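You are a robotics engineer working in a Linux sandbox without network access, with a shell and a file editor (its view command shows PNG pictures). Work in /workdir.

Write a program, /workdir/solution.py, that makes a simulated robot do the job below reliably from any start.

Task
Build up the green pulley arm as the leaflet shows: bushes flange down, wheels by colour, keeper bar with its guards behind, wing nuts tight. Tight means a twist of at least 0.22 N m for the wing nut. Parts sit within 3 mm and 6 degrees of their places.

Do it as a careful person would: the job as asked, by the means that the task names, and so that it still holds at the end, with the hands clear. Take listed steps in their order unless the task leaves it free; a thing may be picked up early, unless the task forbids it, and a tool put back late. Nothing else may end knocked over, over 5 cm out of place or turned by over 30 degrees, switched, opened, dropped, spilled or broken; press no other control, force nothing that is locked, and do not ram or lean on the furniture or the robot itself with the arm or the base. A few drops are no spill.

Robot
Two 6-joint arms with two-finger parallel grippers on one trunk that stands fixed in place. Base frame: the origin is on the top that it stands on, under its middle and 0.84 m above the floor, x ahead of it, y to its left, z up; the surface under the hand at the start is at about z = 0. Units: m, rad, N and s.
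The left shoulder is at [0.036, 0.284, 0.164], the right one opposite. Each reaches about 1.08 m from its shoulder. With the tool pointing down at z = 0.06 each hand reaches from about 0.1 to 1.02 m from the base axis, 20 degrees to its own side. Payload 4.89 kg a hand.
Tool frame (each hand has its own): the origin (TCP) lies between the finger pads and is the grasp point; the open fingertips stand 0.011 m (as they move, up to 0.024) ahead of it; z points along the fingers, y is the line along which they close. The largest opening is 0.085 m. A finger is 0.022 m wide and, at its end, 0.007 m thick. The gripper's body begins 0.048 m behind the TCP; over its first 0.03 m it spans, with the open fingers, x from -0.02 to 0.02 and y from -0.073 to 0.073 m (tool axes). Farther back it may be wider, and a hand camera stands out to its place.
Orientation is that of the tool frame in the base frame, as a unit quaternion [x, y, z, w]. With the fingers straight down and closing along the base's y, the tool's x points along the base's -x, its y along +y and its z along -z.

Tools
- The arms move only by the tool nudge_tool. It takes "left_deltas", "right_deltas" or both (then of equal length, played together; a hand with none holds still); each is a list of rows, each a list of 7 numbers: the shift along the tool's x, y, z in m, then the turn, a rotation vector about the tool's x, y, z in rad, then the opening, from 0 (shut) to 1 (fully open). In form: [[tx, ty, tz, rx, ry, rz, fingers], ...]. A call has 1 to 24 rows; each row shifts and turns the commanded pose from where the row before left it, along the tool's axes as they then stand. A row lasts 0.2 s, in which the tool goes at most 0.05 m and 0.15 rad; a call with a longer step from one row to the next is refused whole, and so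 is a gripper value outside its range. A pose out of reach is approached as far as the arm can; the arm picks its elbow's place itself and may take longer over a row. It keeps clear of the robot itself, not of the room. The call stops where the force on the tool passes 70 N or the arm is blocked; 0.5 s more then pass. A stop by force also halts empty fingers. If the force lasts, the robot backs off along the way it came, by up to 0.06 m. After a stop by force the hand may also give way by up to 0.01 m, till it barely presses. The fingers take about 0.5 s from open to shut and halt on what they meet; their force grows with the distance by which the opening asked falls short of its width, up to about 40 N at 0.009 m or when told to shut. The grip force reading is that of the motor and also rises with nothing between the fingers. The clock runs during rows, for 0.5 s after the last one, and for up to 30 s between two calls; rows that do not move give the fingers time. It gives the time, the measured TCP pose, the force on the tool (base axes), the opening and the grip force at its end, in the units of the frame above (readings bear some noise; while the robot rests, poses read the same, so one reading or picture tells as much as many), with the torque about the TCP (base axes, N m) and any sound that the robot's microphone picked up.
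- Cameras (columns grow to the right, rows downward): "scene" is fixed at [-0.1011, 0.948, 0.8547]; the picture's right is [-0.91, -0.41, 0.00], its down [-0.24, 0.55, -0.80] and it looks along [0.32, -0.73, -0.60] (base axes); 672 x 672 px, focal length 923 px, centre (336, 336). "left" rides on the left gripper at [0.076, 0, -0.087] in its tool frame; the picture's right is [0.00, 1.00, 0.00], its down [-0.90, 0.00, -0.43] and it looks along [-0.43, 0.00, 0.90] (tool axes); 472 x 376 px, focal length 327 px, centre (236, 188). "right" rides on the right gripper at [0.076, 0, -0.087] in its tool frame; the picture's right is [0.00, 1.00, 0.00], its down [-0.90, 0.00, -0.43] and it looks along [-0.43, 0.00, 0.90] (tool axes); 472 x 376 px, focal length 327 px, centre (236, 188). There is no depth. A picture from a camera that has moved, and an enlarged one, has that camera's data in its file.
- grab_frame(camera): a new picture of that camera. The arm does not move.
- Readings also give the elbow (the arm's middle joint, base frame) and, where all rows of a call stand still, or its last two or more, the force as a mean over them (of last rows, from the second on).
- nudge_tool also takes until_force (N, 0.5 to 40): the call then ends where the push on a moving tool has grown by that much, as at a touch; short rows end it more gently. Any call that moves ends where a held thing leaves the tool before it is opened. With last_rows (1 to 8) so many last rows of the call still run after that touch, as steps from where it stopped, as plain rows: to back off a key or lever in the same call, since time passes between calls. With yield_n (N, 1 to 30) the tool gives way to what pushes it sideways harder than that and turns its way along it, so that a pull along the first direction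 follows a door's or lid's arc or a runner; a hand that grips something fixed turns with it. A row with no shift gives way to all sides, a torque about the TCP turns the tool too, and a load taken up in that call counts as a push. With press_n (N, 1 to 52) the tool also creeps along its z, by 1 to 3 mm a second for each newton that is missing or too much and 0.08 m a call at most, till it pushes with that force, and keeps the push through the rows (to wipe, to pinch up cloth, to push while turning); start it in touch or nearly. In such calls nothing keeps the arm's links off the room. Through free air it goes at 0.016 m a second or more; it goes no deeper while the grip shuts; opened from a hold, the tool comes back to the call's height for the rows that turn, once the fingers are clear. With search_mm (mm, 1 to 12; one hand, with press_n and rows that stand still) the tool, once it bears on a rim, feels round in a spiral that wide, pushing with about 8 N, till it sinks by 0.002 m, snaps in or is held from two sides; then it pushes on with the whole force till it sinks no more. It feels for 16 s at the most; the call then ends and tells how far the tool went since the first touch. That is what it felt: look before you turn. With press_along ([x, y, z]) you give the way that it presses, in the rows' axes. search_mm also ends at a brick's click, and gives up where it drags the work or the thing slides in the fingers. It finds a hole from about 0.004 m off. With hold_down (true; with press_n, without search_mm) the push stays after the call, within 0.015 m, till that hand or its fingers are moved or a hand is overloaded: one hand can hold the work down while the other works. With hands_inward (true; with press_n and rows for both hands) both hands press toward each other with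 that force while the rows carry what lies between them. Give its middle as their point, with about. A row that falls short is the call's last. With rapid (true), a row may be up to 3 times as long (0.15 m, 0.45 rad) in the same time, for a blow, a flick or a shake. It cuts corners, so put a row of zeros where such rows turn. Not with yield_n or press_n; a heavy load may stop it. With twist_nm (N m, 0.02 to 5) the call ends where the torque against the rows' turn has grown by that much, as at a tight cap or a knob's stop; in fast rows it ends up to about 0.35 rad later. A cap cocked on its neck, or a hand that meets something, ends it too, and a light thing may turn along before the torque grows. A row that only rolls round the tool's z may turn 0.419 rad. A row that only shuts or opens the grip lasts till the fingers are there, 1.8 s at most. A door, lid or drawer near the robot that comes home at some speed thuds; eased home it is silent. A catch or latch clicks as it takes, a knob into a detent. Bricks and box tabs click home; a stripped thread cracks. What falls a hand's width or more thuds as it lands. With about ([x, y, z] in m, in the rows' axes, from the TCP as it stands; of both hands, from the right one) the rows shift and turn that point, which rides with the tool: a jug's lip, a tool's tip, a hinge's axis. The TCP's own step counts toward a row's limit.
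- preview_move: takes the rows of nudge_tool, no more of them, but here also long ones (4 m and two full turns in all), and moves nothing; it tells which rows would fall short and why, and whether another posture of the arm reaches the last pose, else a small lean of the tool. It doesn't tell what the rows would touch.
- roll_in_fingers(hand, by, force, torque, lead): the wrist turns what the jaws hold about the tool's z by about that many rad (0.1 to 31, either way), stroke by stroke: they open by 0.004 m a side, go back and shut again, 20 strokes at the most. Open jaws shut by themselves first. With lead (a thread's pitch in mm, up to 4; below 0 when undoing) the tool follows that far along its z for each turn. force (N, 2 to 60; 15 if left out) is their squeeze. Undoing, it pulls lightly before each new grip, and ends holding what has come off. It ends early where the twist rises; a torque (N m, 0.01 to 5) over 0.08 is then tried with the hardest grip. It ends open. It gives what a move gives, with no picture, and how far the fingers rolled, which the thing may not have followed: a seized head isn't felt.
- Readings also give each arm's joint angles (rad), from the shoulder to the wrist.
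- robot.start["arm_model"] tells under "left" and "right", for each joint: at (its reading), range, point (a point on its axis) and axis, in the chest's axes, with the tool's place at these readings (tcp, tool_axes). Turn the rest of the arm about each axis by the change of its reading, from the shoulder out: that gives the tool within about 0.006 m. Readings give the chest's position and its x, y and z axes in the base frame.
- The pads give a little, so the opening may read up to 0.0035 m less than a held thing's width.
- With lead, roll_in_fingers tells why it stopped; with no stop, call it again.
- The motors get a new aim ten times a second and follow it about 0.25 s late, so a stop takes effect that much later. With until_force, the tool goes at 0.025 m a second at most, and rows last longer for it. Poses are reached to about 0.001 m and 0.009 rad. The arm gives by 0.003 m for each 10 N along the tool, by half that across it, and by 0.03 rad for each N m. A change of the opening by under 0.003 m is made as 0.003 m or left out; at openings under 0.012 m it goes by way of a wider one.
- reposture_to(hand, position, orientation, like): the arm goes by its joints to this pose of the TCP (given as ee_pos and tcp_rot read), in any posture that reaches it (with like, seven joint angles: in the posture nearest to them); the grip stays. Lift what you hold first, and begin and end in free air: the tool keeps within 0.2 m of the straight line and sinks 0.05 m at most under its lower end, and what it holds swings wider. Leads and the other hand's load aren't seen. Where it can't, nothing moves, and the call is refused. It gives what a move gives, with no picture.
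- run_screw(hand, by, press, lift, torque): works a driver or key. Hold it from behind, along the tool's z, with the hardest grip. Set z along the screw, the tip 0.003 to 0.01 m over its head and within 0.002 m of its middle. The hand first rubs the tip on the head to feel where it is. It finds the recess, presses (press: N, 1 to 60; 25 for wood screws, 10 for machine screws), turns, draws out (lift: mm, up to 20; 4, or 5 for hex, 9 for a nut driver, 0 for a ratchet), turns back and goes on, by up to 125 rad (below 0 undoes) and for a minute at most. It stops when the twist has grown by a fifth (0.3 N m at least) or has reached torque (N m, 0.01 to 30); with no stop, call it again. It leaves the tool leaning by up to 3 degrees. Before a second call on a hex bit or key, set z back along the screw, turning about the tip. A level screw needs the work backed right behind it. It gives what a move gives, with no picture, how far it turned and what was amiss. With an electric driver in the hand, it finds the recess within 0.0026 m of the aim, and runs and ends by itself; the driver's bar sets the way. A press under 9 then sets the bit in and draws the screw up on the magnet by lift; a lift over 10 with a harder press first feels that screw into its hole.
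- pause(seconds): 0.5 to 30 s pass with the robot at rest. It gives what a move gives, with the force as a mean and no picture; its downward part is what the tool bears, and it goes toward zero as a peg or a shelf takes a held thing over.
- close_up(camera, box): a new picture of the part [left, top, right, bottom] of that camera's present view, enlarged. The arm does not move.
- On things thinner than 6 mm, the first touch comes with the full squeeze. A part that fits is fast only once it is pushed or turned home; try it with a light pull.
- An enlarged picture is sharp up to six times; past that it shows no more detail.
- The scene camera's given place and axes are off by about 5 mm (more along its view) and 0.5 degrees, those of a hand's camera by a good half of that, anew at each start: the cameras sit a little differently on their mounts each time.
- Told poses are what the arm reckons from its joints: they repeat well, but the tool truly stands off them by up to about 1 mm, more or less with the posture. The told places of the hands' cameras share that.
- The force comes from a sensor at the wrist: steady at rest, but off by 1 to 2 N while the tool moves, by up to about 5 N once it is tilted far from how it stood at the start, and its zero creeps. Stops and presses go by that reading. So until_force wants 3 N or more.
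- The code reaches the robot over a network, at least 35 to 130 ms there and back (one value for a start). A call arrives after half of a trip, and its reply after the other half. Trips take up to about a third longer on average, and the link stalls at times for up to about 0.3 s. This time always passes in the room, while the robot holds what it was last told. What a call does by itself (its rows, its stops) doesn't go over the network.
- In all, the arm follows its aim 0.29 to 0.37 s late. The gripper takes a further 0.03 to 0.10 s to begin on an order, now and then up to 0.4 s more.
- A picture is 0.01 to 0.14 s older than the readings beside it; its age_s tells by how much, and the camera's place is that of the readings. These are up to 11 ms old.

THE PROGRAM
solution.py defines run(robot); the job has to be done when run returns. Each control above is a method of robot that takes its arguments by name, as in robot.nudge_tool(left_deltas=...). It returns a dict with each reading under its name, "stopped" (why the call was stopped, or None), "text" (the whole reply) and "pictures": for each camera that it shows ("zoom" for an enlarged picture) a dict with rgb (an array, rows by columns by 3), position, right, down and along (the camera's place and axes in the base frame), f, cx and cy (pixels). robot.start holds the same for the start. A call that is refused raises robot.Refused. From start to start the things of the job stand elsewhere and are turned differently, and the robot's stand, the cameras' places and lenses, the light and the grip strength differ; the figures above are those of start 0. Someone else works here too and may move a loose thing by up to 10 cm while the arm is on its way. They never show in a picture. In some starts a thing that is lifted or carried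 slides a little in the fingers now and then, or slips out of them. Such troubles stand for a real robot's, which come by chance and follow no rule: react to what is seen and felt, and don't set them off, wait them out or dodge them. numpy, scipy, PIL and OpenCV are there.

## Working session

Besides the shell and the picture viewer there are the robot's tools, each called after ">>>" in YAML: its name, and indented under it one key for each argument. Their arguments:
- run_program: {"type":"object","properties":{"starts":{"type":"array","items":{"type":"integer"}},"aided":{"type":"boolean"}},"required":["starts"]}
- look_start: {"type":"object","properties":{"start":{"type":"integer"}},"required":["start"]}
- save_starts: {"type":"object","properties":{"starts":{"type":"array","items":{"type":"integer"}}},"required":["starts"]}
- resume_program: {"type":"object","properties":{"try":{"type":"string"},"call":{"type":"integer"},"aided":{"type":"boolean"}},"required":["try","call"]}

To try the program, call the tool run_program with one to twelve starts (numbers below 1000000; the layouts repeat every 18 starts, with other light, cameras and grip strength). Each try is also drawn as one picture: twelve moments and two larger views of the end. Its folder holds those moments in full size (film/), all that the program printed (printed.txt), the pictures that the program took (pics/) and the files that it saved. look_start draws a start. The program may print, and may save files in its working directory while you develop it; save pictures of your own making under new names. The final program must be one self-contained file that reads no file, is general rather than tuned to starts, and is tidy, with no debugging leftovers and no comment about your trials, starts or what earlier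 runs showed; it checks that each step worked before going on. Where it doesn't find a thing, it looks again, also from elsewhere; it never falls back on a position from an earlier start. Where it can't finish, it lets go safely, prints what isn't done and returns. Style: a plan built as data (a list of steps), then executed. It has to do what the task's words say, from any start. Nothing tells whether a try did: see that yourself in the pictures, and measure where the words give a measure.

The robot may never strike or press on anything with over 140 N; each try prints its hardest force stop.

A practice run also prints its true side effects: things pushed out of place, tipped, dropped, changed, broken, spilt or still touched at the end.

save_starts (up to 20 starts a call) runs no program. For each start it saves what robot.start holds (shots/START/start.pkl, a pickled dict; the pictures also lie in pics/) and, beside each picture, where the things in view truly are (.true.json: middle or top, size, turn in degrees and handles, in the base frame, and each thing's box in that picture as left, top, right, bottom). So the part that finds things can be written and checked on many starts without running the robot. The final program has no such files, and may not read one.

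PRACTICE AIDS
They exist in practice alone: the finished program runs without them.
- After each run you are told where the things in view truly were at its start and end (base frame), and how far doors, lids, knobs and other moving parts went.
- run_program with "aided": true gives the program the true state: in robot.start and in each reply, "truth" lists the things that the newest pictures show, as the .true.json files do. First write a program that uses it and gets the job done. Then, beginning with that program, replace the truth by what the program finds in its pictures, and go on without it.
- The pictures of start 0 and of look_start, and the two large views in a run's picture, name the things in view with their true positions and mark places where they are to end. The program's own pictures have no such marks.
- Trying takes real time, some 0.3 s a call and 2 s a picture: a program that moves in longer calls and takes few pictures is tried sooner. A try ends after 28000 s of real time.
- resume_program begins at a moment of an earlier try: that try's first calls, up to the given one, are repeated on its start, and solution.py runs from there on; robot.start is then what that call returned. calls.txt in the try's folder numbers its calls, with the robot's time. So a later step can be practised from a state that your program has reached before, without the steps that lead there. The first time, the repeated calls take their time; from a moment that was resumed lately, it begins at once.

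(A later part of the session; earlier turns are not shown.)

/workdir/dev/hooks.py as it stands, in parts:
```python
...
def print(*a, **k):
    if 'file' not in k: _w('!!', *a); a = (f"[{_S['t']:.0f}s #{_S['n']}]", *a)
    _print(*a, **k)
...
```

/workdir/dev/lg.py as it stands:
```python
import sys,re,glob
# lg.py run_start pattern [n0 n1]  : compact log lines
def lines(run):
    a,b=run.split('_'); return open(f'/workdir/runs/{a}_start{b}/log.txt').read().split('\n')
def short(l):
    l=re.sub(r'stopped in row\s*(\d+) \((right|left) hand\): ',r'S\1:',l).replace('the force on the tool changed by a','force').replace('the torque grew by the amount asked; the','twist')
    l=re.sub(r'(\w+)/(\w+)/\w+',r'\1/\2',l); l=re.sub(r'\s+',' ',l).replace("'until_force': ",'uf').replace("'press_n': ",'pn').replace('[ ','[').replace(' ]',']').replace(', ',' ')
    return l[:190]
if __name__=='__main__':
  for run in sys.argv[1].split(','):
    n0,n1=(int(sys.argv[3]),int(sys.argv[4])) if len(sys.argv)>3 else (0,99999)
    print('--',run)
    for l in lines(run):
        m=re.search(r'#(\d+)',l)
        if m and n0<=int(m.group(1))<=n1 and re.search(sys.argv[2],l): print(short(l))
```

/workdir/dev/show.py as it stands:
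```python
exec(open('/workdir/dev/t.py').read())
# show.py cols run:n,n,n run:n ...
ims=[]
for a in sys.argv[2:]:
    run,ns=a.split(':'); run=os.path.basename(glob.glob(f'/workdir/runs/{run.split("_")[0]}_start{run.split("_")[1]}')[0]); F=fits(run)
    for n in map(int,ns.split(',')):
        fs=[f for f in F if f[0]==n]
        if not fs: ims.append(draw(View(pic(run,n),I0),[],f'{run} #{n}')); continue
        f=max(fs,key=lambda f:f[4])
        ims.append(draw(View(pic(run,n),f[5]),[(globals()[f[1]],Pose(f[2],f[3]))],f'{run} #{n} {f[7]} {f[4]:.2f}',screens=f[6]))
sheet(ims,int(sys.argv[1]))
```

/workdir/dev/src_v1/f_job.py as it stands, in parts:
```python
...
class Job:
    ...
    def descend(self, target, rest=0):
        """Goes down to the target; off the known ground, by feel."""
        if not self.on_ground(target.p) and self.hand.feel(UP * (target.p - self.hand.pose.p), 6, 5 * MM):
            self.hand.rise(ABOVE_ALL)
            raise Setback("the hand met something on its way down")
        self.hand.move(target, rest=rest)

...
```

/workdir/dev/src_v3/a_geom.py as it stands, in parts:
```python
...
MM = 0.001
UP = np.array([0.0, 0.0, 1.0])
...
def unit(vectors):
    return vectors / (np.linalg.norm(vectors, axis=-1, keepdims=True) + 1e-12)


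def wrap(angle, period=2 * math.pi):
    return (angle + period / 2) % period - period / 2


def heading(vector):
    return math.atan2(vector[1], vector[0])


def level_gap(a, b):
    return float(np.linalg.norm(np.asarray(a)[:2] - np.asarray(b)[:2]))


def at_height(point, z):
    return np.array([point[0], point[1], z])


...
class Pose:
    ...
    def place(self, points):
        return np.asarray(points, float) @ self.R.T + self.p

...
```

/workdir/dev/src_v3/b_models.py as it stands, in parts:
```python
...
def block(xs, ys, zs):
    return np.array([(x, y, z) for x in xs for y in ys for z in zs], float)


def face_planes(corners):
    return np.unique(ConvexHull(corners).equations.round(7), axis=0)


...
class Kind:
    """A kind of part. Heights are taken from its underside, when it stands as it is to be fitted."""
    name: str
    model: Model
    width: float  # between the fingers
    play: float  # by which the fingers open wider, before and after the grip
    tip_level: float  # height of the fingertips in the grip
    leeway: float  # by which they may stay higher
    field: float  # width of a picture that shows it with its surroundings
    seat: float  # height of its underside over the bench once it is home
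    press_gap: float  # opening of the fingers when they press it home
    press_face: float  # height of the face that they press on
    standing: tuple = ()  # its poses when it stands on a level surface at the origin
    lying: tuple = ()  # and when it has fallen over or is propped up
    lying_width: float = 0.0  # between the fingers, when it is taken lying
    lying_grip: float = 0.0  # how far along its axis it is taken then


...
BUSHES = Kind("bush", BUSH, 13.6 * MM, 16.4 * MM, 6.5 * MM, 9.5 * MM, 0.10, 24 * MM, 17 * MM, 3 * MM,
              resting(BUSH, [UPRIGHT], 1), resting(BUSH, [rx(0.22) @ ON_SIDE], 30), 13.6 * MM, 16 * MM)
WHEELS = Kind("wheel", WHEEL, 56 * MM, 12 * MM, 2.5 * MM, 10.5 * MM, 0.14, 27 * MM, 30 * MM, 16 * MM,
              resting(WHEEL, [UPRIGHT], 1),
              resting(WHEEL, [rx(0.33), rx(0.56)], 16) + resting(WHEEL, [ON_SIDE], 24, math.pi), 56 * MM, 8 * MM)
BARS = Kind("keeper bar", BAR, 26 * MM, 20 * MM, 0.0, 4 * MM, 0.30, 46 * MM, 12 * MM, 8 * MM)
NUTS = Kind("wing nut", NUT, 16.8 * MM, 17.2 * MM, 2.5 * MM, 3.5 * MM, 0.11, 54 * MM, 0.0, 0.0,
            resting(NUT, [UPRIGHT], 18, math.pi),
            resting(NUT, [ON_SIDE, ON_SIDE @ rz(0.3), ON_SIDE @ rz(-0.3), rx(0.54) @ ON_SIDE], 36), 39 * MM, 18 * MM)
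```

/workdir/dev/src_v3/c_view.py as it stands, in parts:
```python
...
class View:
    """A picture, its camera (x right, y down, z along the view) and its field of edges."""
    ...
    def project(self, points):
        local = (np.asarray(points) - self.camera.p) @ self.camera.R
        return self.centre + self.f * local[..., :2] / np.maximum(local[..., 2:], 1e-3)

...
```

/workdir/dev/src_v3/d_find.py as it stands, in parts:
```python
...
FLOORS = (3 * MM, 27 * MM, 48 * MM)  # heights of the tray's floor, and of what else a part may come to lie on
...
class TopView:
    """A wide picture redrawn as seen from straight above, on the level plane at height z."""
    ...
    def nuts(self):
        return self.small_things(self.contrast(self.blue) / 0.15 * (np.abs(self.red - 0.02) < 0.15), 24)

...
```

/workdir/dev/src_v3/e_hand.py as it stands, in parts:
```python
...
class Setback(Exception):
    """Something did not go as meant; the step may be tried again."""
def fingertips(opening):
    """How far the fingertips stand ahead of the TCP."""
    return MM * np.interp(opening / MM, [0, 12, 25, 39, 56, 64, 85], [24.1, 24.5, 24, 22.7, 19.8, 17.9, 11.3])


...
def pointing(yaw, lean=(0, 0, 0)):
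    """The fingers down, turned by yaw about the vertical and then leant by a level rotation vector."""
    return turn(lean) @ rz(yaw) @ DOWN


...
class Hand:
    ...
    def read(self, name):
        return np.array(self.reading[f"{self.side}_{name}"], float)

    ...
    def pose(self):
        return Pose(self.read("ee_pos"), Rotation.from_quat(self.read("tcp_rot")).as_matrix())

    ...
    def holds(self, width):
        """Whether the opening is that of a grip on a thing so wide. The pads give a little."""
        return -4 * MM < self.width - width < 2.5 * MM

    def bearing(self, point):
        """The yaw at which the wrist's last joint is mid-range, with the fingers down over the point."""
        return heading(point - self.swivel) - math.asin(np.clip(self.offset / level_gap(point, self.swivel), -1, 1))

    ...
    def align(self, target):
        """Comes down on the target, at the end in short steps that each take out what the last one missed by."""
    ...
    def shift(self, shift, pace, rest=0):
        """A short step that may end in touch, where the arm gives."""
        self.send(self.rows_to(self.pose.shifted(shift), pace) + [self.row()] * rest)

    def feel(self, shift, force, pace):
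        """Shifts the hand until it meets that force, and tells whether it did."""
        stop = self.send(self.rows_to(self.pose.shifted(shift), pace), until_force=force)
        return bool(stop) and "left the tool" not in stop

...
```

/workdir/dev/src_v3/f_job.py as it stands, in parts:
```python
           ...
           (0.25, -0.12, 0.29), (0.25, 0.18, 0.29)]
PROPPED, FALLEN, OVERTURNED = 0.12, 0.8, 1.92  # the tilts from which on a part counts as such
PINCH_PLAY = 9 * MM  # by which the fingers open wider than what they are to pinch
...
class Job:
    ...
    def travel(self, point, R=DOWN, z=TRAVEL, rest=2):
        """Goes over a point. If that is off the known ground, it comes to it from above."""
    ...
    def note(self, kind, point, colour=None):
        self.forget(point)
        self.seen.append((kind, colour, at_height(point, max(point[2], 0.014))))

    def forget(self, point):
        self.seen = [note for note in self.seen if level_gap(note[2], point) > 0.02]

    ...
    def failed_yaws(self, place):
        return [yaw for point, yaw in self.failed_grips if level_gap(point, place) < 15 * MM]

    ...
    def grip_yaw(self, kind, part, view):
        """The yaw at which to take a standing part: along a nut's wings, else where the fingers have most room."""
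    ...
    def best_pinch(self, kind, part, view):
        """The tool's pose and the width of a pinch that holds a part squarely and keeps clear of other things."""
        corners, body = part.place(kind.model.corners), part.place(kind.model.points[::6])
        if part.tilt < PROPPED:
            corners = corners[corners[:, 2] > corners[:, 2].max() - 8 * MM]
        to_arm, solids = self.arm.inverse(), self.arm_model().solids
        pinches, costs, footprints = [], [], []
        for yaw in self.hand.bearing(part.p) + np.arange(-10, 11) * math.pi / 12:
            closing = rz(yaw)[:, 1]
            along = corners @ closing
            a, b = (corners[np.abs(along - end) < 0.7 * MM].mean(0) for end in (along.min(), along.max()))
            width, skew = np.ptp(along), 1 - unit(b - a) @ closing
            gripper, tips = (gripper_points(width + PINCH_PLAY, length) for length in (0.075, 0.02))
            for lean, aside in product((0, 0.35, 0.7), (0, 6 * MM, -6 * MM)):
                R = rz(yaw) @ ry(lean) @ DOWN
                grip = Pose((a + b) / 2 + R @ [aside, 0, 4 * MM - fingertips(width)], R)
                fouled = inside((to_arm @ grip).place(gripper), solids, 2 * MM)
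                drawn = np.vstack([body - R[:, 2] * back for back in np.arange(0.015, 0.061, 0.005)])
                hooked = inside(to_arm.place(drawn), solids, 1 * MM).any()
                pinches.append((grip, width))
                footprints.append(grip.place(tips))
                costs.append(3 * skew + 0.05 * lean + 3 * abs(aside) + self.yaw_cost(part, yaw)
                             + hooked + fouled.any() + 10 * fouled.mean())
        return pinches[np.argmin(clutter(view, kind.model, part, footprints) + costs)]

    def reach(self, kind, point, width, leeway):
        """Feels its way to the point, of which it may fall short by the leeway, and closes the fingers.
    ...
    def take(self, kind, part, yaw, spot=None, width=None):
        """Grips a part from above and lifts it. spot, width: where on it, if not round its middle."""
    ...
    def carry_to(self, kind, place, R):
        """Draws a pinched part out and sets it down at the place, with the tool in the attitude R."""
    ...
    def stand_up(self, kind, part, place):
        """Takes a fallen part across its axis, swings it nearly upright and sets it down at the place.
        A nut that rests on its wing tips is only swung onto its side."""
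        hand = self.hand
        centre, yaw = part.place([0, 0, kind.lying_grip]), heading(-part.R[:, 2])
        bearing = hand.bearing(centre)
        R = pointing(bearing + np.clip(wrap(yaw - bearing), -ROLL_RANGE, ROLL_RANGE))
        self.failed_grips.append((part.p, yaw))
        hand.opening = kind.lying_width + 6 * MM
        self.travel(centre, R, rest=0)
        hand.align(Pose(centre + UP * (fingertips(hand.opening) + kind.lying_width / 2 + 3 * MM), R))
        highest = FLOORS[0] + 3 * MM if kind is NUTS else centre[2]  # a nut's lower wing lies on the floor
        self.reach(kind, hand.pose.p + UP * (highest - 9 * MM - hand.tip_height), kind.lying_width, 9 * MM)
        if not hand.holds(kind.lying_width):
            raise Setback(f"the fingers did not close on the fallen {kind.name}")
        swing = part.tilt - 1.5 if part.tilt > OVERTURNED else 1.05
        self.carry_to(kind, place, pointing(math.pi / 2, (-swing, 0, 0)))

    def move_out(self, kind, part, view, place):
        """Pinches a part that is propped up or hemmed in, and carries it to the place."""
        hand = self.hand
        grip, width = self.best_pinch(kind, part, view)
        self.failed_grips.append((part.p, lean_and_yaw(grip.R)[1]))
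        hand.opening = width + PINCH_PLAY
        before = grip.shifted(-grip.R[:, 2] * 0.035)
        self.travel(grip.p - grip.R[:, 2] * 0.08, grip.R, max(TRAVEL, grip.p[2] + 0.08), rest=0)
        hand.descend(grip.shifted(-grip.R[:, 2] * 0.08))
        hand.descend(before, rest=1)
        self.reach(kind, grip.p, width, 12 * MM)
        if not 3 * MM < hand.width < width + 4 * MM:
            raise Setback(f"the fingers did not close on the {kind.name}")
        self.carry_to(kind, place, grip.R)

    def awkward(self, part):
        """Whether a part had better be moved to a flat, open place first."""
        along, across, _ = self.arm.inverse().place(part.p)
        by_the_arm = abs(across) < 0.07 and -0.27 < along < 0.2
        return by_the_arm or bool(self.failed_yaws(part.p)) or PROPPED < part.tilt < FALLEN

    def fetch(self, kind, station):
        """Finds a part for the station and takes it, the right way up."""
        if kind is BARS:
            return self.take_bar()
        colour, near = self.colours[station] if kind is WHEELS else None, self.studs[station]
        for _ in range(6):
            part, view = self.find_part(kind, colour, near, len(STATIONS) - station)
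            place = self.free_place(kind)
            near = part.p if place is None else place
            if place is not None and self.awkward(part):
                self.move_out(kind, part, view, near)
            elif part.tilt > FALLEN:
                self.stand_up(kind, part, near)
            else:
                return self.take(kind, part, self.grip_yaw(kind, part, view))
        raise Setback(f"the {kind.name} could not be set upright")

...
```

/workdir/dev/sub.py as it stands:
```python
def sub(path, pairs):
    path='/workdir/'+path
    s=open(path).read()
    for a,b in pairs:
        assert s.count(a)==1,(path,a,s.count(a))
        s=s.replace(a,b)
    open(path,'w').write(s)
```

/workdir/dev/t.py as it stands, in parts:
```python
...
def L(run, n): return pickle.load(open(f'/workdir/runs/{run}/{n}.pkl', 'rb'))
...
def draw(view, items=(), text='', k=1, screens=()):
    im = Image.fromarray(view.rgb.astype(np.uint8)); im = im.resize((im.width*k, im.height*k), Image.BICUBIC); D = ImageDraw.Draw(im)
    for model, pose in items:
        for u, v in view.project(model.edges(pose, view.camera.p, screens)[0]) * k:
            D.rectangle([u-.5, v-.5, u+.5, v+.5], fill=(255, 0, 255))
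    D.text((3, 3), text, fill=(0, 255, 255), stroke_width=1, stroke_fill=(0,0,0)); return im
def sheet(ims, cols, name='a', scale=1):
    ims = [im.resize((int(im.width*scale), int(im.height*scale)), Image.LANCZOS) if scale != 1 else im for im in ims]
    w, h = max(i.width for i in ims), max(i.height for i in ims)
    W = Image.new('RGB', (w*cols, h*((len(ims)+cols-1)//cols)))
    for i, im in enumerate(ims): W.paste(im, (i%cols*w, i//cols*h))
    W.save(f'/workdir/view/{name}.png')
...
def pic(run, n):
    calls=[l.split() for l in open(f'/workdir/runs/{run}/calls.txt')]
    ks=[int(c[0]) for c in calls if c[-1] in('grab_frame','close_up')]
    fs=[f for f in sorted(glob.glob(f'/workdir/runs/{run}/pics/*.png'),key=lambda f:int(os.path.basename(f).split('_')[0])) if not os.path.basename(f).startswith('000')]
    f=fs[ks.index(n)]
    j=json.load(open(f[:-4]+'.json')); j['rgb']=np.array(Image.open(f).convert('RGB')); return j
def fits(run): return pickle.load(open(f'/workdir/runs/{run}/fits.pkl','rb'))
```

View /workdir/view/a.png

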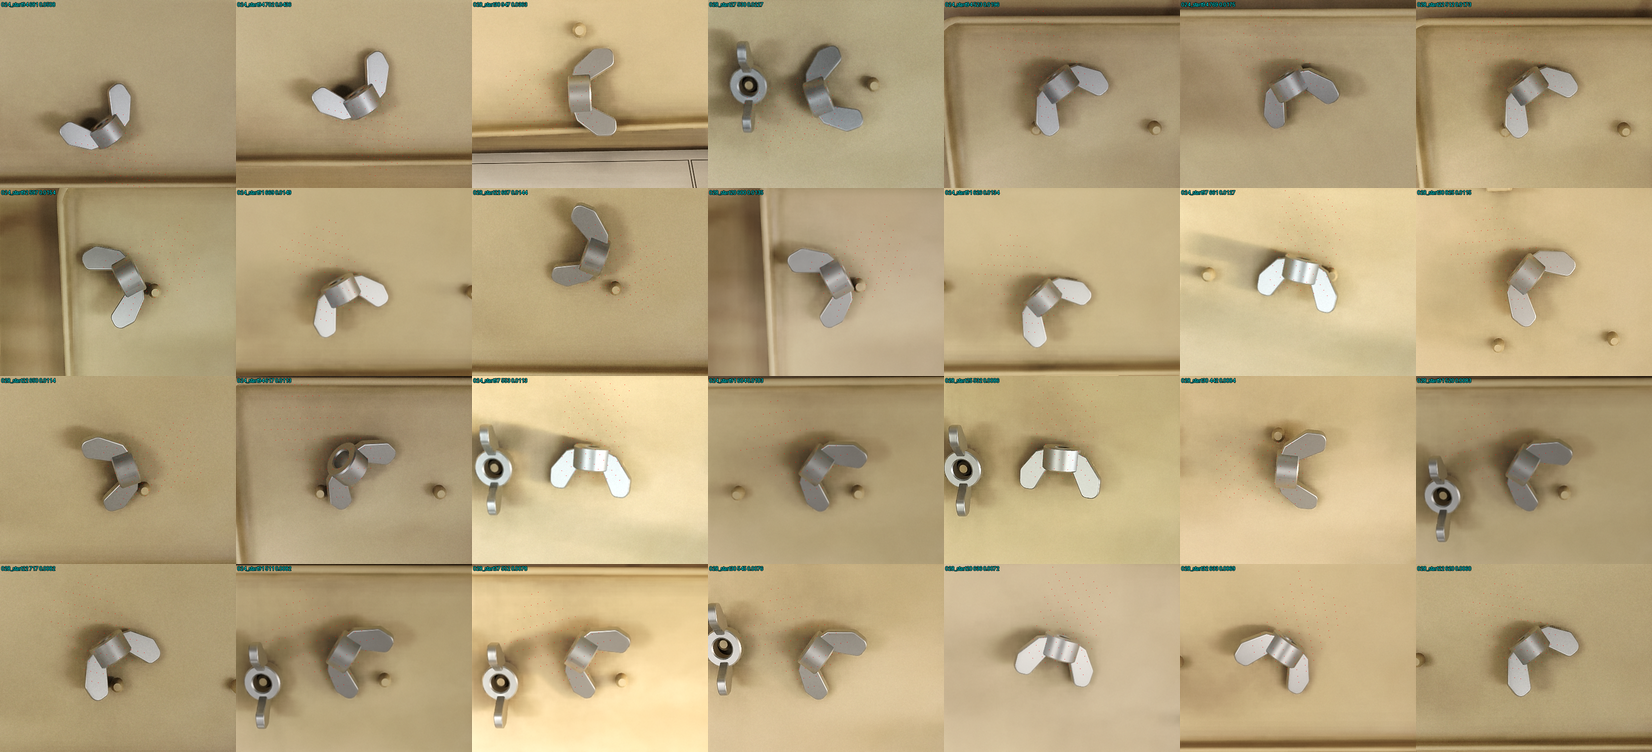

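```bash
cd /workdir && python3 - <<'E'
exec(open('/workdir/dev/sub.py').read())
sub('src/f_job.py',[
("PROPPED, FALLEN, OVERTURNED = 0.12, 0.8, 1.92  # the tilts from which on a part counts as such",
 "PROPPED, FALLEN = 0.12, 0.8  # the tilts from which on a part counts as such"),
("""        for yaw in self.hand.bearing(part.p) + np.arange(-10, 11) * math.pi / 12:
""","""        bearing, step = self.hand.bearing(part.p), math.pi / 12
        for yaw in bearing + wrap(heading(part.R[:, 0]) - bearing, step) + np.arange(-10, 11) * step:
"""),
('''        """Takes a fallen part across its axis, swings it nearly upright and sets it down at the place.
        A nut that rests on its wing tips is only swung onto its side."""
''','''        """Takes a fallen bush or wheel across its axis, swings it nearly upright and sets it down at the place."""
'''),
("""        hand.opening = kind.lying_width + 6 * MM
        self.travel(centre, R, rest=0)
        hand.align(Pose(centre + UP * (fingertips(hand.opening) + kind.lying_width / 2 + 3 * MM), R))
        highest = FLOORS[0] + 3 * MM if kind is NUTS else centre[2]  # a nut's lower wing lies on the floor
        self.reach(kind, hand.pose.p + UP * (highest - 9 * MM - hand.tip_height), kind.lying_width, 9 * MM)
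        if not hand.holds(kind.lying_width):
            raise Setback(f"the fingers did not close on the fallen {kind.name}")
        swing = part.tilt - 1.5 if part.tilt > OVERTURNED else 1.05
        self.carry_to(kind, place, pointing(math.pi / 2, (-swing, 0, 0)))
""",'''        hand.opening = kind.width + 6 * MM
        self.travel(centre, R, rest=0)
        hand.align(Pose(centre + UP * (fingertips(hand.opening) + kind.width / 2 + 3 * MM), R))
        self.reach(kind, hand.pose.p + UP * (centre[2] - 9 * MM - hand.tip_height), kind.width, 9 * MM)
        if not hand.holds(kind.width):
            raise Setback(f"the fingers did not close on the fallen {kind.name}")
        self.carry_to(kind, place, pointing(math.pi / 2, (-1.05, 0, 0)))

    def tip_up(self, nut):
        """Rolls a fallen nut onto its base: the shut fingers bear on its hub and draw it back.
        Returns where it should then stand."""
        hand, axis = self.hand, nut.R[:, 2]
        back, beyond = -unit(at_height(axis, 0)), nut.tilt - math.pi / 2  # beyond: if it rests on its wing tips
        spot = nut.p + unit(UP - axis[2] * axis) * NUTS.width / 2 - back * 5.8 * MM
        R = pointing(wrap(heading(back) + math.pi / 2, math.pi))
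        hand.opening = 0
        self.travel(spot, R, rest=0)
        hand.descend(Pose(spot + UP * (fingertips(0) + 10 * MM), R), rest=1)
        if not hand.feel(-UP * 14 * MM, 4, 1 * MM):
            raise Setback("the fallen wing nut is no longer where it was")
        hand.shift(-UP * (2 + 4 * beyond) * MM, 1 * MM)
        hand.shift(back * (23 + 18 * beyond) * MM, 1.5 * MM)
        hand.shift(UP * 0.02, 5 * MM)
        landing = nut.p + back * (8 + 9 * beyond) * MM
        self.forget(nut.p)
        self.note(NUTS, landing)
        return landing
'''),
("""        self.carry_to(kind, place, grip.R)

    def awkward(self, part):""","""        self.carry_to(kind, place + at_height(part.R[:, 2], 0) * 14 * MM, grip.R)

    def awkward(self, kind, part):"""),
("""        return by_the_arm or bool(self.failed_yaws(part.p)) or PROPPED < part.tilt < FALLEN
""","""        in_the_open = any(level_gap(part.p, point) < 0.02 for _, point in self.clearings)
        return (by_the_arm or bool(self.failed_yaws(part.p)) or PROPPED < part.tilt < FALLEN
                or kind is NUTS and part.tilt > FALLEN and not in_the_open)
"""),
("""            if place is not None and self.awkward(part):
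                self.move_out(kind, part, view, near)
            elif part.tilt > FALLEN:
                self.stand_up(kind, part, near)
            else:
                return self.take(kind, part, self.grip_yaw(kind, part, view))
""","""            if place is not None and self.awkward(kind, part):
                self.move_out(kind, part, view, near)
            elif part.tilt < FALLEN:
                return self.take(kind, part, self.grip_yaw(kind, part, view))
            elif kind is NUTS:
                near = self.tip_up(part)
            else:
                self.stand_up(kind, part, near)
"""),
])
sub('src/b_models.py',[
("""    lying_width: float = 0.0  # between the fingers, when it is taken lying
    lying_grip: float = 0.0  # how far along its axis it is taken then
""","""    lying_grip: float = 0.0  # how far along its axis it is taken when it lies
"""),
("30), 13.6 * MM, 16 * MM)","30), 16 * MM)"),
("math.pi), 56 * MM, 8 * MM)","math.pi), 8 * MM)"),
("36), 39 * MM, 18 * MM)","36))"),
])
E
./build.sh dev/hooks.py; python3 dev/lg.py 028_37 'FIT|!!|STEP' 0 75 | cut -c1-120 | awk '!/ 0\.[0-3][0-9] /' | head -60; echo; python3 dev/lg.py 028_25 'FIT|!!|STEP|set_jaws|twist' 455 490 | cut -c1-150
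```

```text
-- 028_37
 0.0 #0 == STEP lift the hands clear
 6.9 #3 == STEP find the pulley arm
 9.7 #5 FIT recognise_strip/find_arm ARM 0.78 [232.7 22.5 -5.2] tilt 0.0 hd -90.2
 9.7 #5 == STEP read the wheels' order from the leaflet
 12.6 #9 == STEP find the wheels
 15.5 #12 FIT recognise/survey WHEEL 0.91 [431.8 200.7 -3.8] tilt 0.0 hd 0.2
 15.5 #13 FIT recognise/survey WHEEL 0.90 [431. -92.2 -3.8] tilt 0.0 hd -0.7
 15.5 #14 FIT recognise/survey WHEEL 0.90 [432.1 283.3 -4.5] tilt 0.0 hd -1.0
 15.5 #15 FIT recognise/survey WHEEL 0.41 [429. -172.1 9.5] tilt 20.4 hd -155.4
 20.6 #22 FIT recognise/survey WHEEL 0.90 [431.9 200.5 -4.2] tilt 0.0 hd -0.4
 20.6 #23 FIT recognise/survey WHEEL 0.90 [431.4 -92.4 -4.8] tilt 0.0 hd -0.4
 20.6 #24 FIT recognise/survey WHEEL 0.89 [431.9 282.5 -3.6] tilt 0.0 hd -1.6
 26.5 #32 FIT recognise/survey WHEEL 0.89 [432.5 -91.7 -3.8] tilt 0.0 hd -0.6
 26.5 #33 FIT recognise/survey WHEEL 0.40 [430.8 -173.4 -0.1] tilt 0.0 hd 0.4
 32.3 #40 FIT recognise/survey WHEEL 0.90 [432.5 200.1 -3.9] tilt 0.0 hd 1.2
 32.3 #41 FIT recognise/survey WHEEL 0.88 [432.5 282.3 -3.4] tilt 0.0 hd 0.2
 32.3 #42 FIT recognise/survey WHEEL 0.88 [431.6 -92.7 -3.7] tilt 0.0 hd -0.9
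 38.3 #50 FIT recognise/survey WHEEL 0.87 [432.5 -92.1 -4.3] tilt 0.0 hd -0.4
 38.3 #53 FIT recognise/survey WHEEL 0.49 [430.8 196.9 8.2] tilt 19.5 hd -46.9
 44.6 #59 FIT recognise/survey WHEEL 0.86 [432.8 199.9 -4.1] tilt 0.0 hd 0.6
 44.6 #60 FIT recognise/survey WHEEL 0.82 [432.8 282. -3.6] tilt 0.0 hd 1.1
 44.6 #66 !! find the wheels: the four wheels were not found
 44.6 #66 == STEP find the wheels
 50.8 #69 FIT recognise/survey WHEEL 0.91 [431.8 200.9 -3.9] tilt 0.0 hd -0.1
 50.8 #70 FIT recognise/survey WHEEL 0.92 [431. -92. -3.9] tilt 0.0 hd -0.5
 50.8 #71 FIT recognise/survey WHEEL 0.88 [431.8 282.8 -3.5] tilt 0.0 hd -0.4
 50.8 #72 FIT recognise/survey WHEEL 0.42 [428.9 -172.1 9.3] tilt 20.2 hd -158.6

-- 028_25
 662.6 #461 set_jaws/start_thread p [231. 13. 86.1] ln [-0.7 -0.8] yw -15.3 j 1.18 F [0.1 0.4 0.1] Tz 0.01 w 49.6 
 672.6 #469 set_jaws/screw_down p [230.9 12.9 82.] ln [-0.2 0.1] yw 164.4 j -1.97 F [-0.2 0.7 0.6] Tz 0.02 w 16.8 
 675.8 #470 screw_down/fit_nut {'twist_nm': 0.12} p [231.2 12.8 81.4] ln [0.3 -0.] yw -14.0 j 1.15 F [-0.8 0.2 -0.2] Tz -0.02 w 16.8 
 680.6 #472 set_jaws/screw_down p [231. 13. 83.1] ln [-0.1 0.1] yw 165.7 j -1.99 F [-1.0 0.1 2.7] Tz -0.01 w 16.0 
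 684.1 #473 screw_down/fit_nut {'twist_nm': 0.12} p [230.7 10.8 82.2] ln [-0.3 0.] yw -14.0 j 1.15 F [-0.6 -4.0 4.8] Tz 0.09 w 16.0 
 688.5 #475 set_jaws/screw_down p [231.9 12.6 82.2] ln [-0.2 0.1] yw 166.0 j -2.00 F [2.5 2.1 0.9] Tz 0.01 w 26.0 
 688.5 #475 !! screw the wing nut tight on stud 2: the fingers did not close on the wing nut's hub
 689.6 #476 set_jaws/let_go/<module> p [231.4 12.4 81.9] ln [-0.2 0.1] yw 166.0 j -2.00 F [-0.5 0.7 0.2] Tz 0.02 w 41.6 
 690.5 #477 == STEP screw the wing nut tight on stud 2
 696.8 #480 FIT seen_on_stud/resume NUT 0.20 [228.7 12.8 56.4] tilt 1.0 hd 0.8
 696.8 #481 FIT measure_stud/resume STUD_END 0.15 [236.2 12. 62.] tilt 0.0 hd 0.0
 699.8 #483 FIT find_arm/resume ARM 0.70 [220.3 -29.3 -0.8] tilt 0.0 hd -90.5
 705.1 #485 FIT seen_on_stud/resume NUT 0.76 [219.9 9.8 60.] tilt 1.0 hd 52.0
```

```bash
cd /workdir && python3 dev/lg.py 028_37 'FIT.*(survey|find_part|take|held|seen_on).*WHEEL' 75 460 | cut -c1-110 | awk '/-1[67][0-9]\./ || /held/ || /seen_on/' | head -30; echo; python3 dev/lg.py 028_37 'FIT|!!|STEP' 570 900 | cut -c1-110 | awk '!/ 0\.[0-2][0-9] /' | grep -v 'STUD_END\|held' | head -70; python3 dev/show.py 4 028_37:11,15,33,72
```

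```text
 55.8 #82 FIT recognise/survey WHEEL 0.35 [429.8 -173.3 -0.] tilt 0.0 hd -0.4
 55.8 #82 FIT recognise/survey WHEEL 0.37 [427.9 -171.1 8.4] tilt 18.0 hd -134.6
 61.8 #90 FIT recognise/survey WHEEL 0.56 [431.1 -173.6 -1.5] tilt 0.0 hd 0.7
 61.8 #90 FIT recognise/survey WHEEL 0.47 [431.2 -173.3 4.2] tilt 19.1 hd -90.1
 276.5 #244 FIT measure_held/g WHEEL 0.72 [270.3 143.4 103.3] tilt 0.9 hd -46.1
 295.9 #257 FIT seen_on_stud/fit_part WHEEL 0.87 [230.5 143.8 26.1] tilt 0.7 hd -0.1
 317.4 #272 FIT seen_on_stud/fit_part WHEEL 0.89 [230.8 143.3 26.6] tilt 1.1 hd -0.0
 320.2 #277 FIT recognise/survey WHEEL 0.41 [429.1 -170.8 7.] tilt 0.0 hd 0.1
 320.2 #277 FIT recognise/survey WHEEL 0.43 [429. -169.7 15.5] tilt 20.7 hd -116.9
 344.9 #294 FIT measure_held/g WHEEL 0.70 [271.5 63.6 102.3] tilt 0.4 hd 29.9
 362.7 #307 FIT seen_on_stud/fit_part WHEEL 0.87 [230.1 63.7 41.2] tilt 0.9 hd 0.0
 388.9 #326 FIT seen_on_stud/fit_part WHEEL 0.84 [230.6 63.8 26.6] tilt 1.0 hd -0.1
 391.8 #330 FIT recognise/survey WHEEL 0.71 [429.1 -171.5 5.7] tilt 0.0 hd 0.9
 395.1 #332 FIT recognise/find_part WHEEL 0.69 [429.9 -172.6 4.] tilt 0.0 hd -0.4
 401.1 #336 FIT take/fetch WHEEL 0.61 [429.7 -172.5 3.5] tilt 0.0 hd -0.6
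 413.7 #345 FIT measure_held/g WHEEL 0.62 [272.1 -15.8 102.6] tilt 0.6 hd 29.2
 413.7 #345 FIT measure_held/g WHEEL 0.62 [272.1 -15.8 102.6] tilt 0.6 hd 29.2
 432.2 #358 FIT seen_on_stud/fit_part WHEEL 0.76 [230. -15.9 37.3] tilt 0.8 hd 0.3
 454.1 #374 FIT seen_on_stud/fit_part WHEEL 0.79 [230.6 -15.4 27.2] tilt 0.8 hd 0.4
 475.3 #389 FIT measure_held/g WHEEL 0.72 [270.3 -94.7 101.6] tilt 0.4 hd 1.1
 491.0 #400 FIT seen_on_stud/fit_part WHEEL 0.91 [230.2 -95.8 39.8] tilt 0.7 hd 0.1
 515.7 #418 FIT seen_on_stud/fit_part WHEEL 0.87 [230.6 -95.9 26.6] tilt 0.9 hd 0.3

-- 028_37
 799.4 #577 FIT recognise/find_part NUT 0.75 [355.1 -182.5 2.9] tilt 0.0 hd 0.6
 804.9 #581 FIT take/fetch NUT 0.83 [355. -182.8 3.1] tilt 0.0 hd 0.6
 932.2 #648 FIT seen_on_stud/fit_nut NUT 0.74 [229.6 64.6 55.4] tilt 0.6 hd 66.7
 932.2 #648 == STEP screw the wing nut tight on stud 3
 935.2 #651 FIT recognise/survey NUT 0.67 [433.4 122.6 2.2] tilt 0.0 hd 91.0
 935.2 #651 FIT recognise/survey NUT 0.32 [427.5 132.5 11.2] tilt 87.5 hd 51.3
 935.2 #653 FIT recognise/survey NUT 0.34 [452.4 401.1 11.3] tilt 94.1 hd 140.2
 935.2 #655 FIT recognise/survey NUT 0.41 [235.9 -24.8 11.1] tilt 92.5 hd 60.6
 935.2 #656 FIT recognise/survey NUT 0.47 [600.9 -54.1 15.3] tilt 121.1 hd -99.6
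 935.2 #657 FIT recognise/survey NUT 0.30 [626.9 419.8 3.2] tilt 0.0 hd 106.6
 935.2 #657 FIT recognise/survey NUT 0.30 [632.7 398.4 11.4] tilt 86.0 hd -137.5
 935.2 #658 FIT recognise/survey NUT 0.31 [535. -181.2 15.4] tilt 113.3 hd -172.1
 935.2 #659 FIT recognise/survey NUT 0.40 [587.4 -176.4 15.6] tilt 111.2 hd -178.0
 935.2 #660 FIT recognise/survey NUT 0.33 [601.8 -168.3 11.6] tilt 93.2 hd 109.9
 935.2 #661 FIT recognise/survey NUT 0.43 [563. 187.6 11.] tilt 95.8 hd 20.0
 935.2 #662 FIT recognise/survey NUT 0.36 [306.9 -289.1 11.2] tilt 90.7 hd 94.7
 935.2 #663 FIT recognise/survey NUT 0.32 [451. -246.1 14.9] tilt 116.5 hd 179.9
 958.0 #665 FIT recognise/find_part NUT 0.68 [433.3 121.5 2.4] tilt 0.0 hd 91.2
 958.0 #665 FIT recognise/find_part NUT 0.30 [424.9 112.1 11.] tilt 87.3 hd 111.7
 958.0 #665 FIT recognise/find_part NUT 0.32 [429.2 122.6 25.5] tilt 0.0 hd 90.3
 973.7 #669 FIT take/fetch NUT 0.81 [433.4 121.7 3.2] tilt 0.0 hd 91.2
1107.8 #738 FIT seen_on_stud/fit_nut NUT 0.72 [227.7 -15.2 55.5] tilt 1.2 hd 61.5
1107.8 #738 == STEP screw the wing nut tight on stud 4
1110.8 #743 FIT recognise/survey NUT 0.32 [455.4 409.3 3.2] tilt 0.0 hd 118.7
1110.8 #743 FIT recognise/survey NUT 0.33 [452.4 400.8 11.4] tilt 90.6 hd 143.4
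1110.8 #744 FIT recognise/survey NUT 0.33 [258.4 -102.4 11.5] tilt 92.7 hd -98.8
1110.8 #745 FIT recognise/survey NUT 0.48 [600.3 -54.6 15.6] tilt 119.9 hd -102.6
1110.8 #746 FIT recognise/survey NUT 0.34 [541.7 -165.2 15.4] tilt 114.6 hd -91.1
1110.8 #747 FIT recognise/survey NUT 0.42 [588.9 -175.4 15.3] tilt 111.3 hd -177.9
1110.8 #748 FIT recognise/survey NUT 0.40 [638.3 410.6 15.4] tilt 121.1 hd -93.7
1110.8 #749 FIT recognise/survey NUT 0.32 [617.7 -191.1 11.5] tilt 97.9 hd 162.5
1110.8 #750 FIT recognise/survey NUT 0.42 [563.1 187.4 11.1] tilt 95.7 hd 19.9
1110.8 #751 FIT recognise/survey NUT 0.32 [310. -291.1 3.3] tilt 0.0 hd 90.2
1110.8 #751 FIT recognise/survey NUT 0.43 [308. -287.3 11.4] tilt 88.9 hd 89.2
1110.8 #752 FIT recognise/survey NUT 0.37 [618.7 210.5 15.4] tilt 121.1 hd -83.1
1110.8 #753 FIT recognise/survey NUT 0.39 [452.1 -246.5 14.6] tilt 116.4 hd -179.5
1133.3 #756 FIT recognise/survey NUT 0.33 [99.9 382.7 15.3] tilt 121.6 hd 42.8
1133.3 #756 FIT recognise/survey NUT 0.34 [104.9 367.4 39.3] tilt 119.7 hd 40.8
1133.3 #757 FIT recognise/survey NUT 0.47 [227.2 -18.6 3.9] tilt 0.0 hd 61.0
1133.3 #757 FIT recognise/survey NUT 0.37 [238.8 -11.1 11.5] tilt 91.8 hd 117.6
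1133.3 #757 FIT recognise/survey NUT 0.57 [227.2 -17.3 28.1] tilt 0.0 hd 61.3
1133.3 #757 FIT recognise/survey NUT 0.45 [250.1 -13.6 35.2] tilt 89.6 hd -88.9
1133.3 #758 FIT recognise/survey NUT 0.40 [249.2 -101.4 11.5] tilt 89.3 hd -88.6
1133.3 #758 FIT recognise/survey NUT 0.50 [248.9 -97.8 36.1] tilt 90.2 hd -92.0
1133.3 #760 FIT recognise/survey NUT 0.44 [309.1 -286.7 10.9] tilt 82.0 hd 86.0
1133.3 #760 FIT recognise/survey NUT 0.40 [306.8 -277.5 35.4] tilt 90.5 hd 104.5
1133.3 #763 FIT recognise/survey NUT 0.45 [570.1 188.6 10.5] tilt 96.9 hd 8.8
1133.3 #763 FIT recognise/survey NUT 0.38 [551.8 181.8 35.3] tilt 93.4 hd 16.5
1133.3 #764 FIT recognise/survey NUT 0.44 [518.4 455.3 11.5] tilt 87.4 hd -134.8
1133.3 #764 FIT recognise/survey NUT 0.31 [488.5 443.7 27.] tilt 0.0 hd 154.6
1133.3 #764 FIT recognise/survey NUT 0.43 [506.3 437.1 35.2] tilt 86.4 hd -134.4
1133.3 #765 FIT recognise/survey NUT 0.34 [541. -153. 15.4] tilt 119.4 hd -91.6
1133.3 #765 FIT recognise/survey NUT 0.32 [527.6 -143.9 39.4] tilt 119.4 hd -91.3
1133.3 #766 FIT recognise/survey NUT 0.31 [455.7 -281.8 15.2] tilt 113.8 hd -92.3
1133.3 #766 FIT recognise/survey NUT 0.30 [437.7 -280.6 39.1] tilt 121.1 hd 168.6
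1165.6 #770 FIT recognise/survey NUT 0.44 [249.9 -97.9 10.8] tilt 88.5 hd 171.3
1165.6 #770 FIT recognise/survey NUT 0.43 [252.9 -89.5 35.3] tilt 91.1 hd 4.6
1165.6 #770 FIT recognise/survey NUT 0.42 [255.9 -90.7 55.9] tilt 89.8 hd -1.1
1165.6 #771 FIT recognise/survey NUT 0.40 [261.6 -4.4 11.4] tilt 88.5 hd -89.8
1165.6 #771 FIT recognise/survey NUT 0.37 [262.3 -12. 35.2] tilt 88.6 hd -89.4
1165.6 #771 FIT recognise/survey NUT 0.37 [262.9 -18.8 56.5] tilt 88.6 hd -89.8
1165.6 #772 FIT recognise/survey NUT 0.42 [307.7 -288.1 10.6] tilt 84.7 hd 88.3
1165.6 #772 FIT recognise/survey NUT 0.40 [305.4 -278.4 35.5] tilt 84.8 hd 88.1
1165.6 #772 FIT recognise/survey NUT 0.31 [304.3 -272.1 56.4] tilt 89.8 hd 95.7
1165.6 #773 FIT recognise/survey NUT 0.30 [538.8 -230.3 35.3] tilt 92.1 hd 162.9
1165.6 #773 FIT recognise/survey NUT 0.37 [525.3 -225.1 56.8] tilt 94.4 hd 167.5
1192.2 #779 FIT recognise/survey NUT 0.45 [562.6 185.5 10.4] tilt 90.6 hd 0.3
1192.2 #779 FIT recognise/survey NUT 0.36 [534.1 166.9 56.3] tilt 89.8 hd 178.9
1192.2 #781 FIT recognise/survey NUT 0.33 [518. 454. 11.4] tilt 85.6 hd -137.4
```

View /workdir/view/a.png

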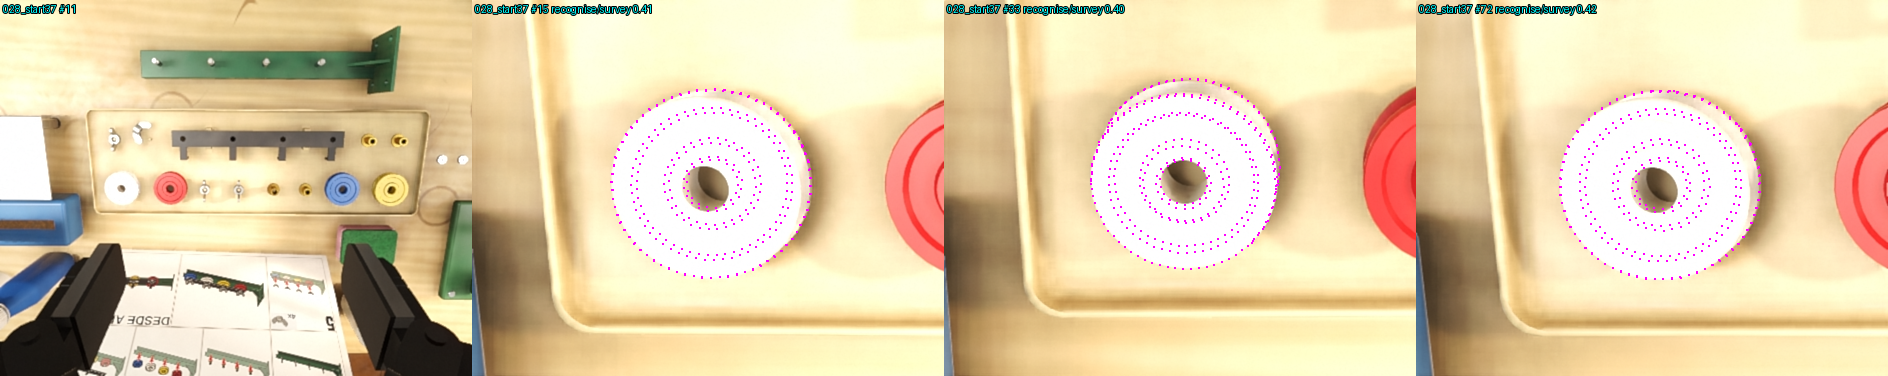

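```bash
cd /workdir && python3 dev/lg.py 028_37 'FIT.*NUT 0.[6-9]|!!' 540 900 | cut -c1-110 | grep -v held; python3 - <<'E'
exec(open('/workdir/dev/t.py').read())
run='028_start37'; F=fits(run); lens=F[-1][5]; T=L(run,'truth')
calls=[l.split() for l in open(f'/workdir/runs/{run}/calls.txt')]
ns=[int(c[0]) for c in calls if c[-1]=='grab_frame' and 735<int(c[0])<840]; print(ns)
ims=[]
for n in ns[:4]:
    v=View(pic(run,n),lens); top=TopView(v,0.018,[face_planes(block((5,6),(5,6),(5,6)))])
    im=draw(v,[],f'{n}',k=2); D=ImageDraw.Draw(im)
    for i,p in enumerate(top.nuts()):
        u,w=v.project(p)*2; D.ellipse([u-12,w-12,u+12,w+12],outline=(255,0,0)); D.text((u+12,w),str(i),fill=(255,0,0))
    ims.append(im)
print([t['centre'] for t in T[ns[0]] if 'nut' in t['name']])
sheet(ims[:2],2)
E
```

```text
-- 028_37
 731.6 #550 FIT seen_on_stud/fit_nut NUT 0.71 [230.2 144.2 55.4] tilt 0.9 hd 61.6
 734.3 #552 FIT recognise/find_part NUT 0.68 [331.1 -146.3 10.9] tilt 90.5 hd 147.5
 799.4 #577 FIT recognise/find_part NUT 0.75 [355.1 -182.5 2.9] tilt 0.0 hd 0.6
 804.9 #581 FIT take/fetch NUT 0.83 [355. -182.8 3.1] tilt 0.0 hd 0.6
 932.2 #648 FIT seen_on_stud/fit_nut NUT 0.74 [229.6 64.6 55.4] tilt 0.6 hd 66.7
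 935.2 #651 FIT recognise/survey NUT 0.67 [433.4 122.6 2.2] tilt 0.0 hd 91.0
 958.0 #665 FIT recognise/find_part NUT 0.68 [433.3 121.5 2.4] tilt 0.0 hd 91.2
 973.7 #669 FIT take/fetch NUT 0.81 [433.4 121.7 3.2] tilt 0.0 hd 91.2
1107.8 #738 FIT seen_on_stud/fit_nut NUT 0.72 [227.7 -15.2 55.5] tilt 1.2 hd 61.5
1230.1 #787 FIT recognise/survey NUT 0.73 [228. -14. 52.2] tilt 0.0 hd 61.7
1263.4 #801 !! screw the wing nut tight on stud 4: no loose wing nut was found
1411.4 #851 FIT recognise/survey NUT 0.71 [228.5 -13.8 51.7] tilt 0.0 hd 61.7
1439.6 #858 FIT recognise/find_part NUT 0.70 [436.4 24.6 3.2] tilt 0.0 hd 0.6
1445.0 #862 FIT take/fetch NUT 0.82 [436.2 24.7 3.5] tilt 0.0 hd 0.6
[740, 755, 768, 776, 786, 796, 806, 819, 831]
[[0.437, 0.024, 0.015], [0.23, 0.145, 0.064], [0.228, -0.015, 0.064], [0.229, 0.065, 0.064]]
```

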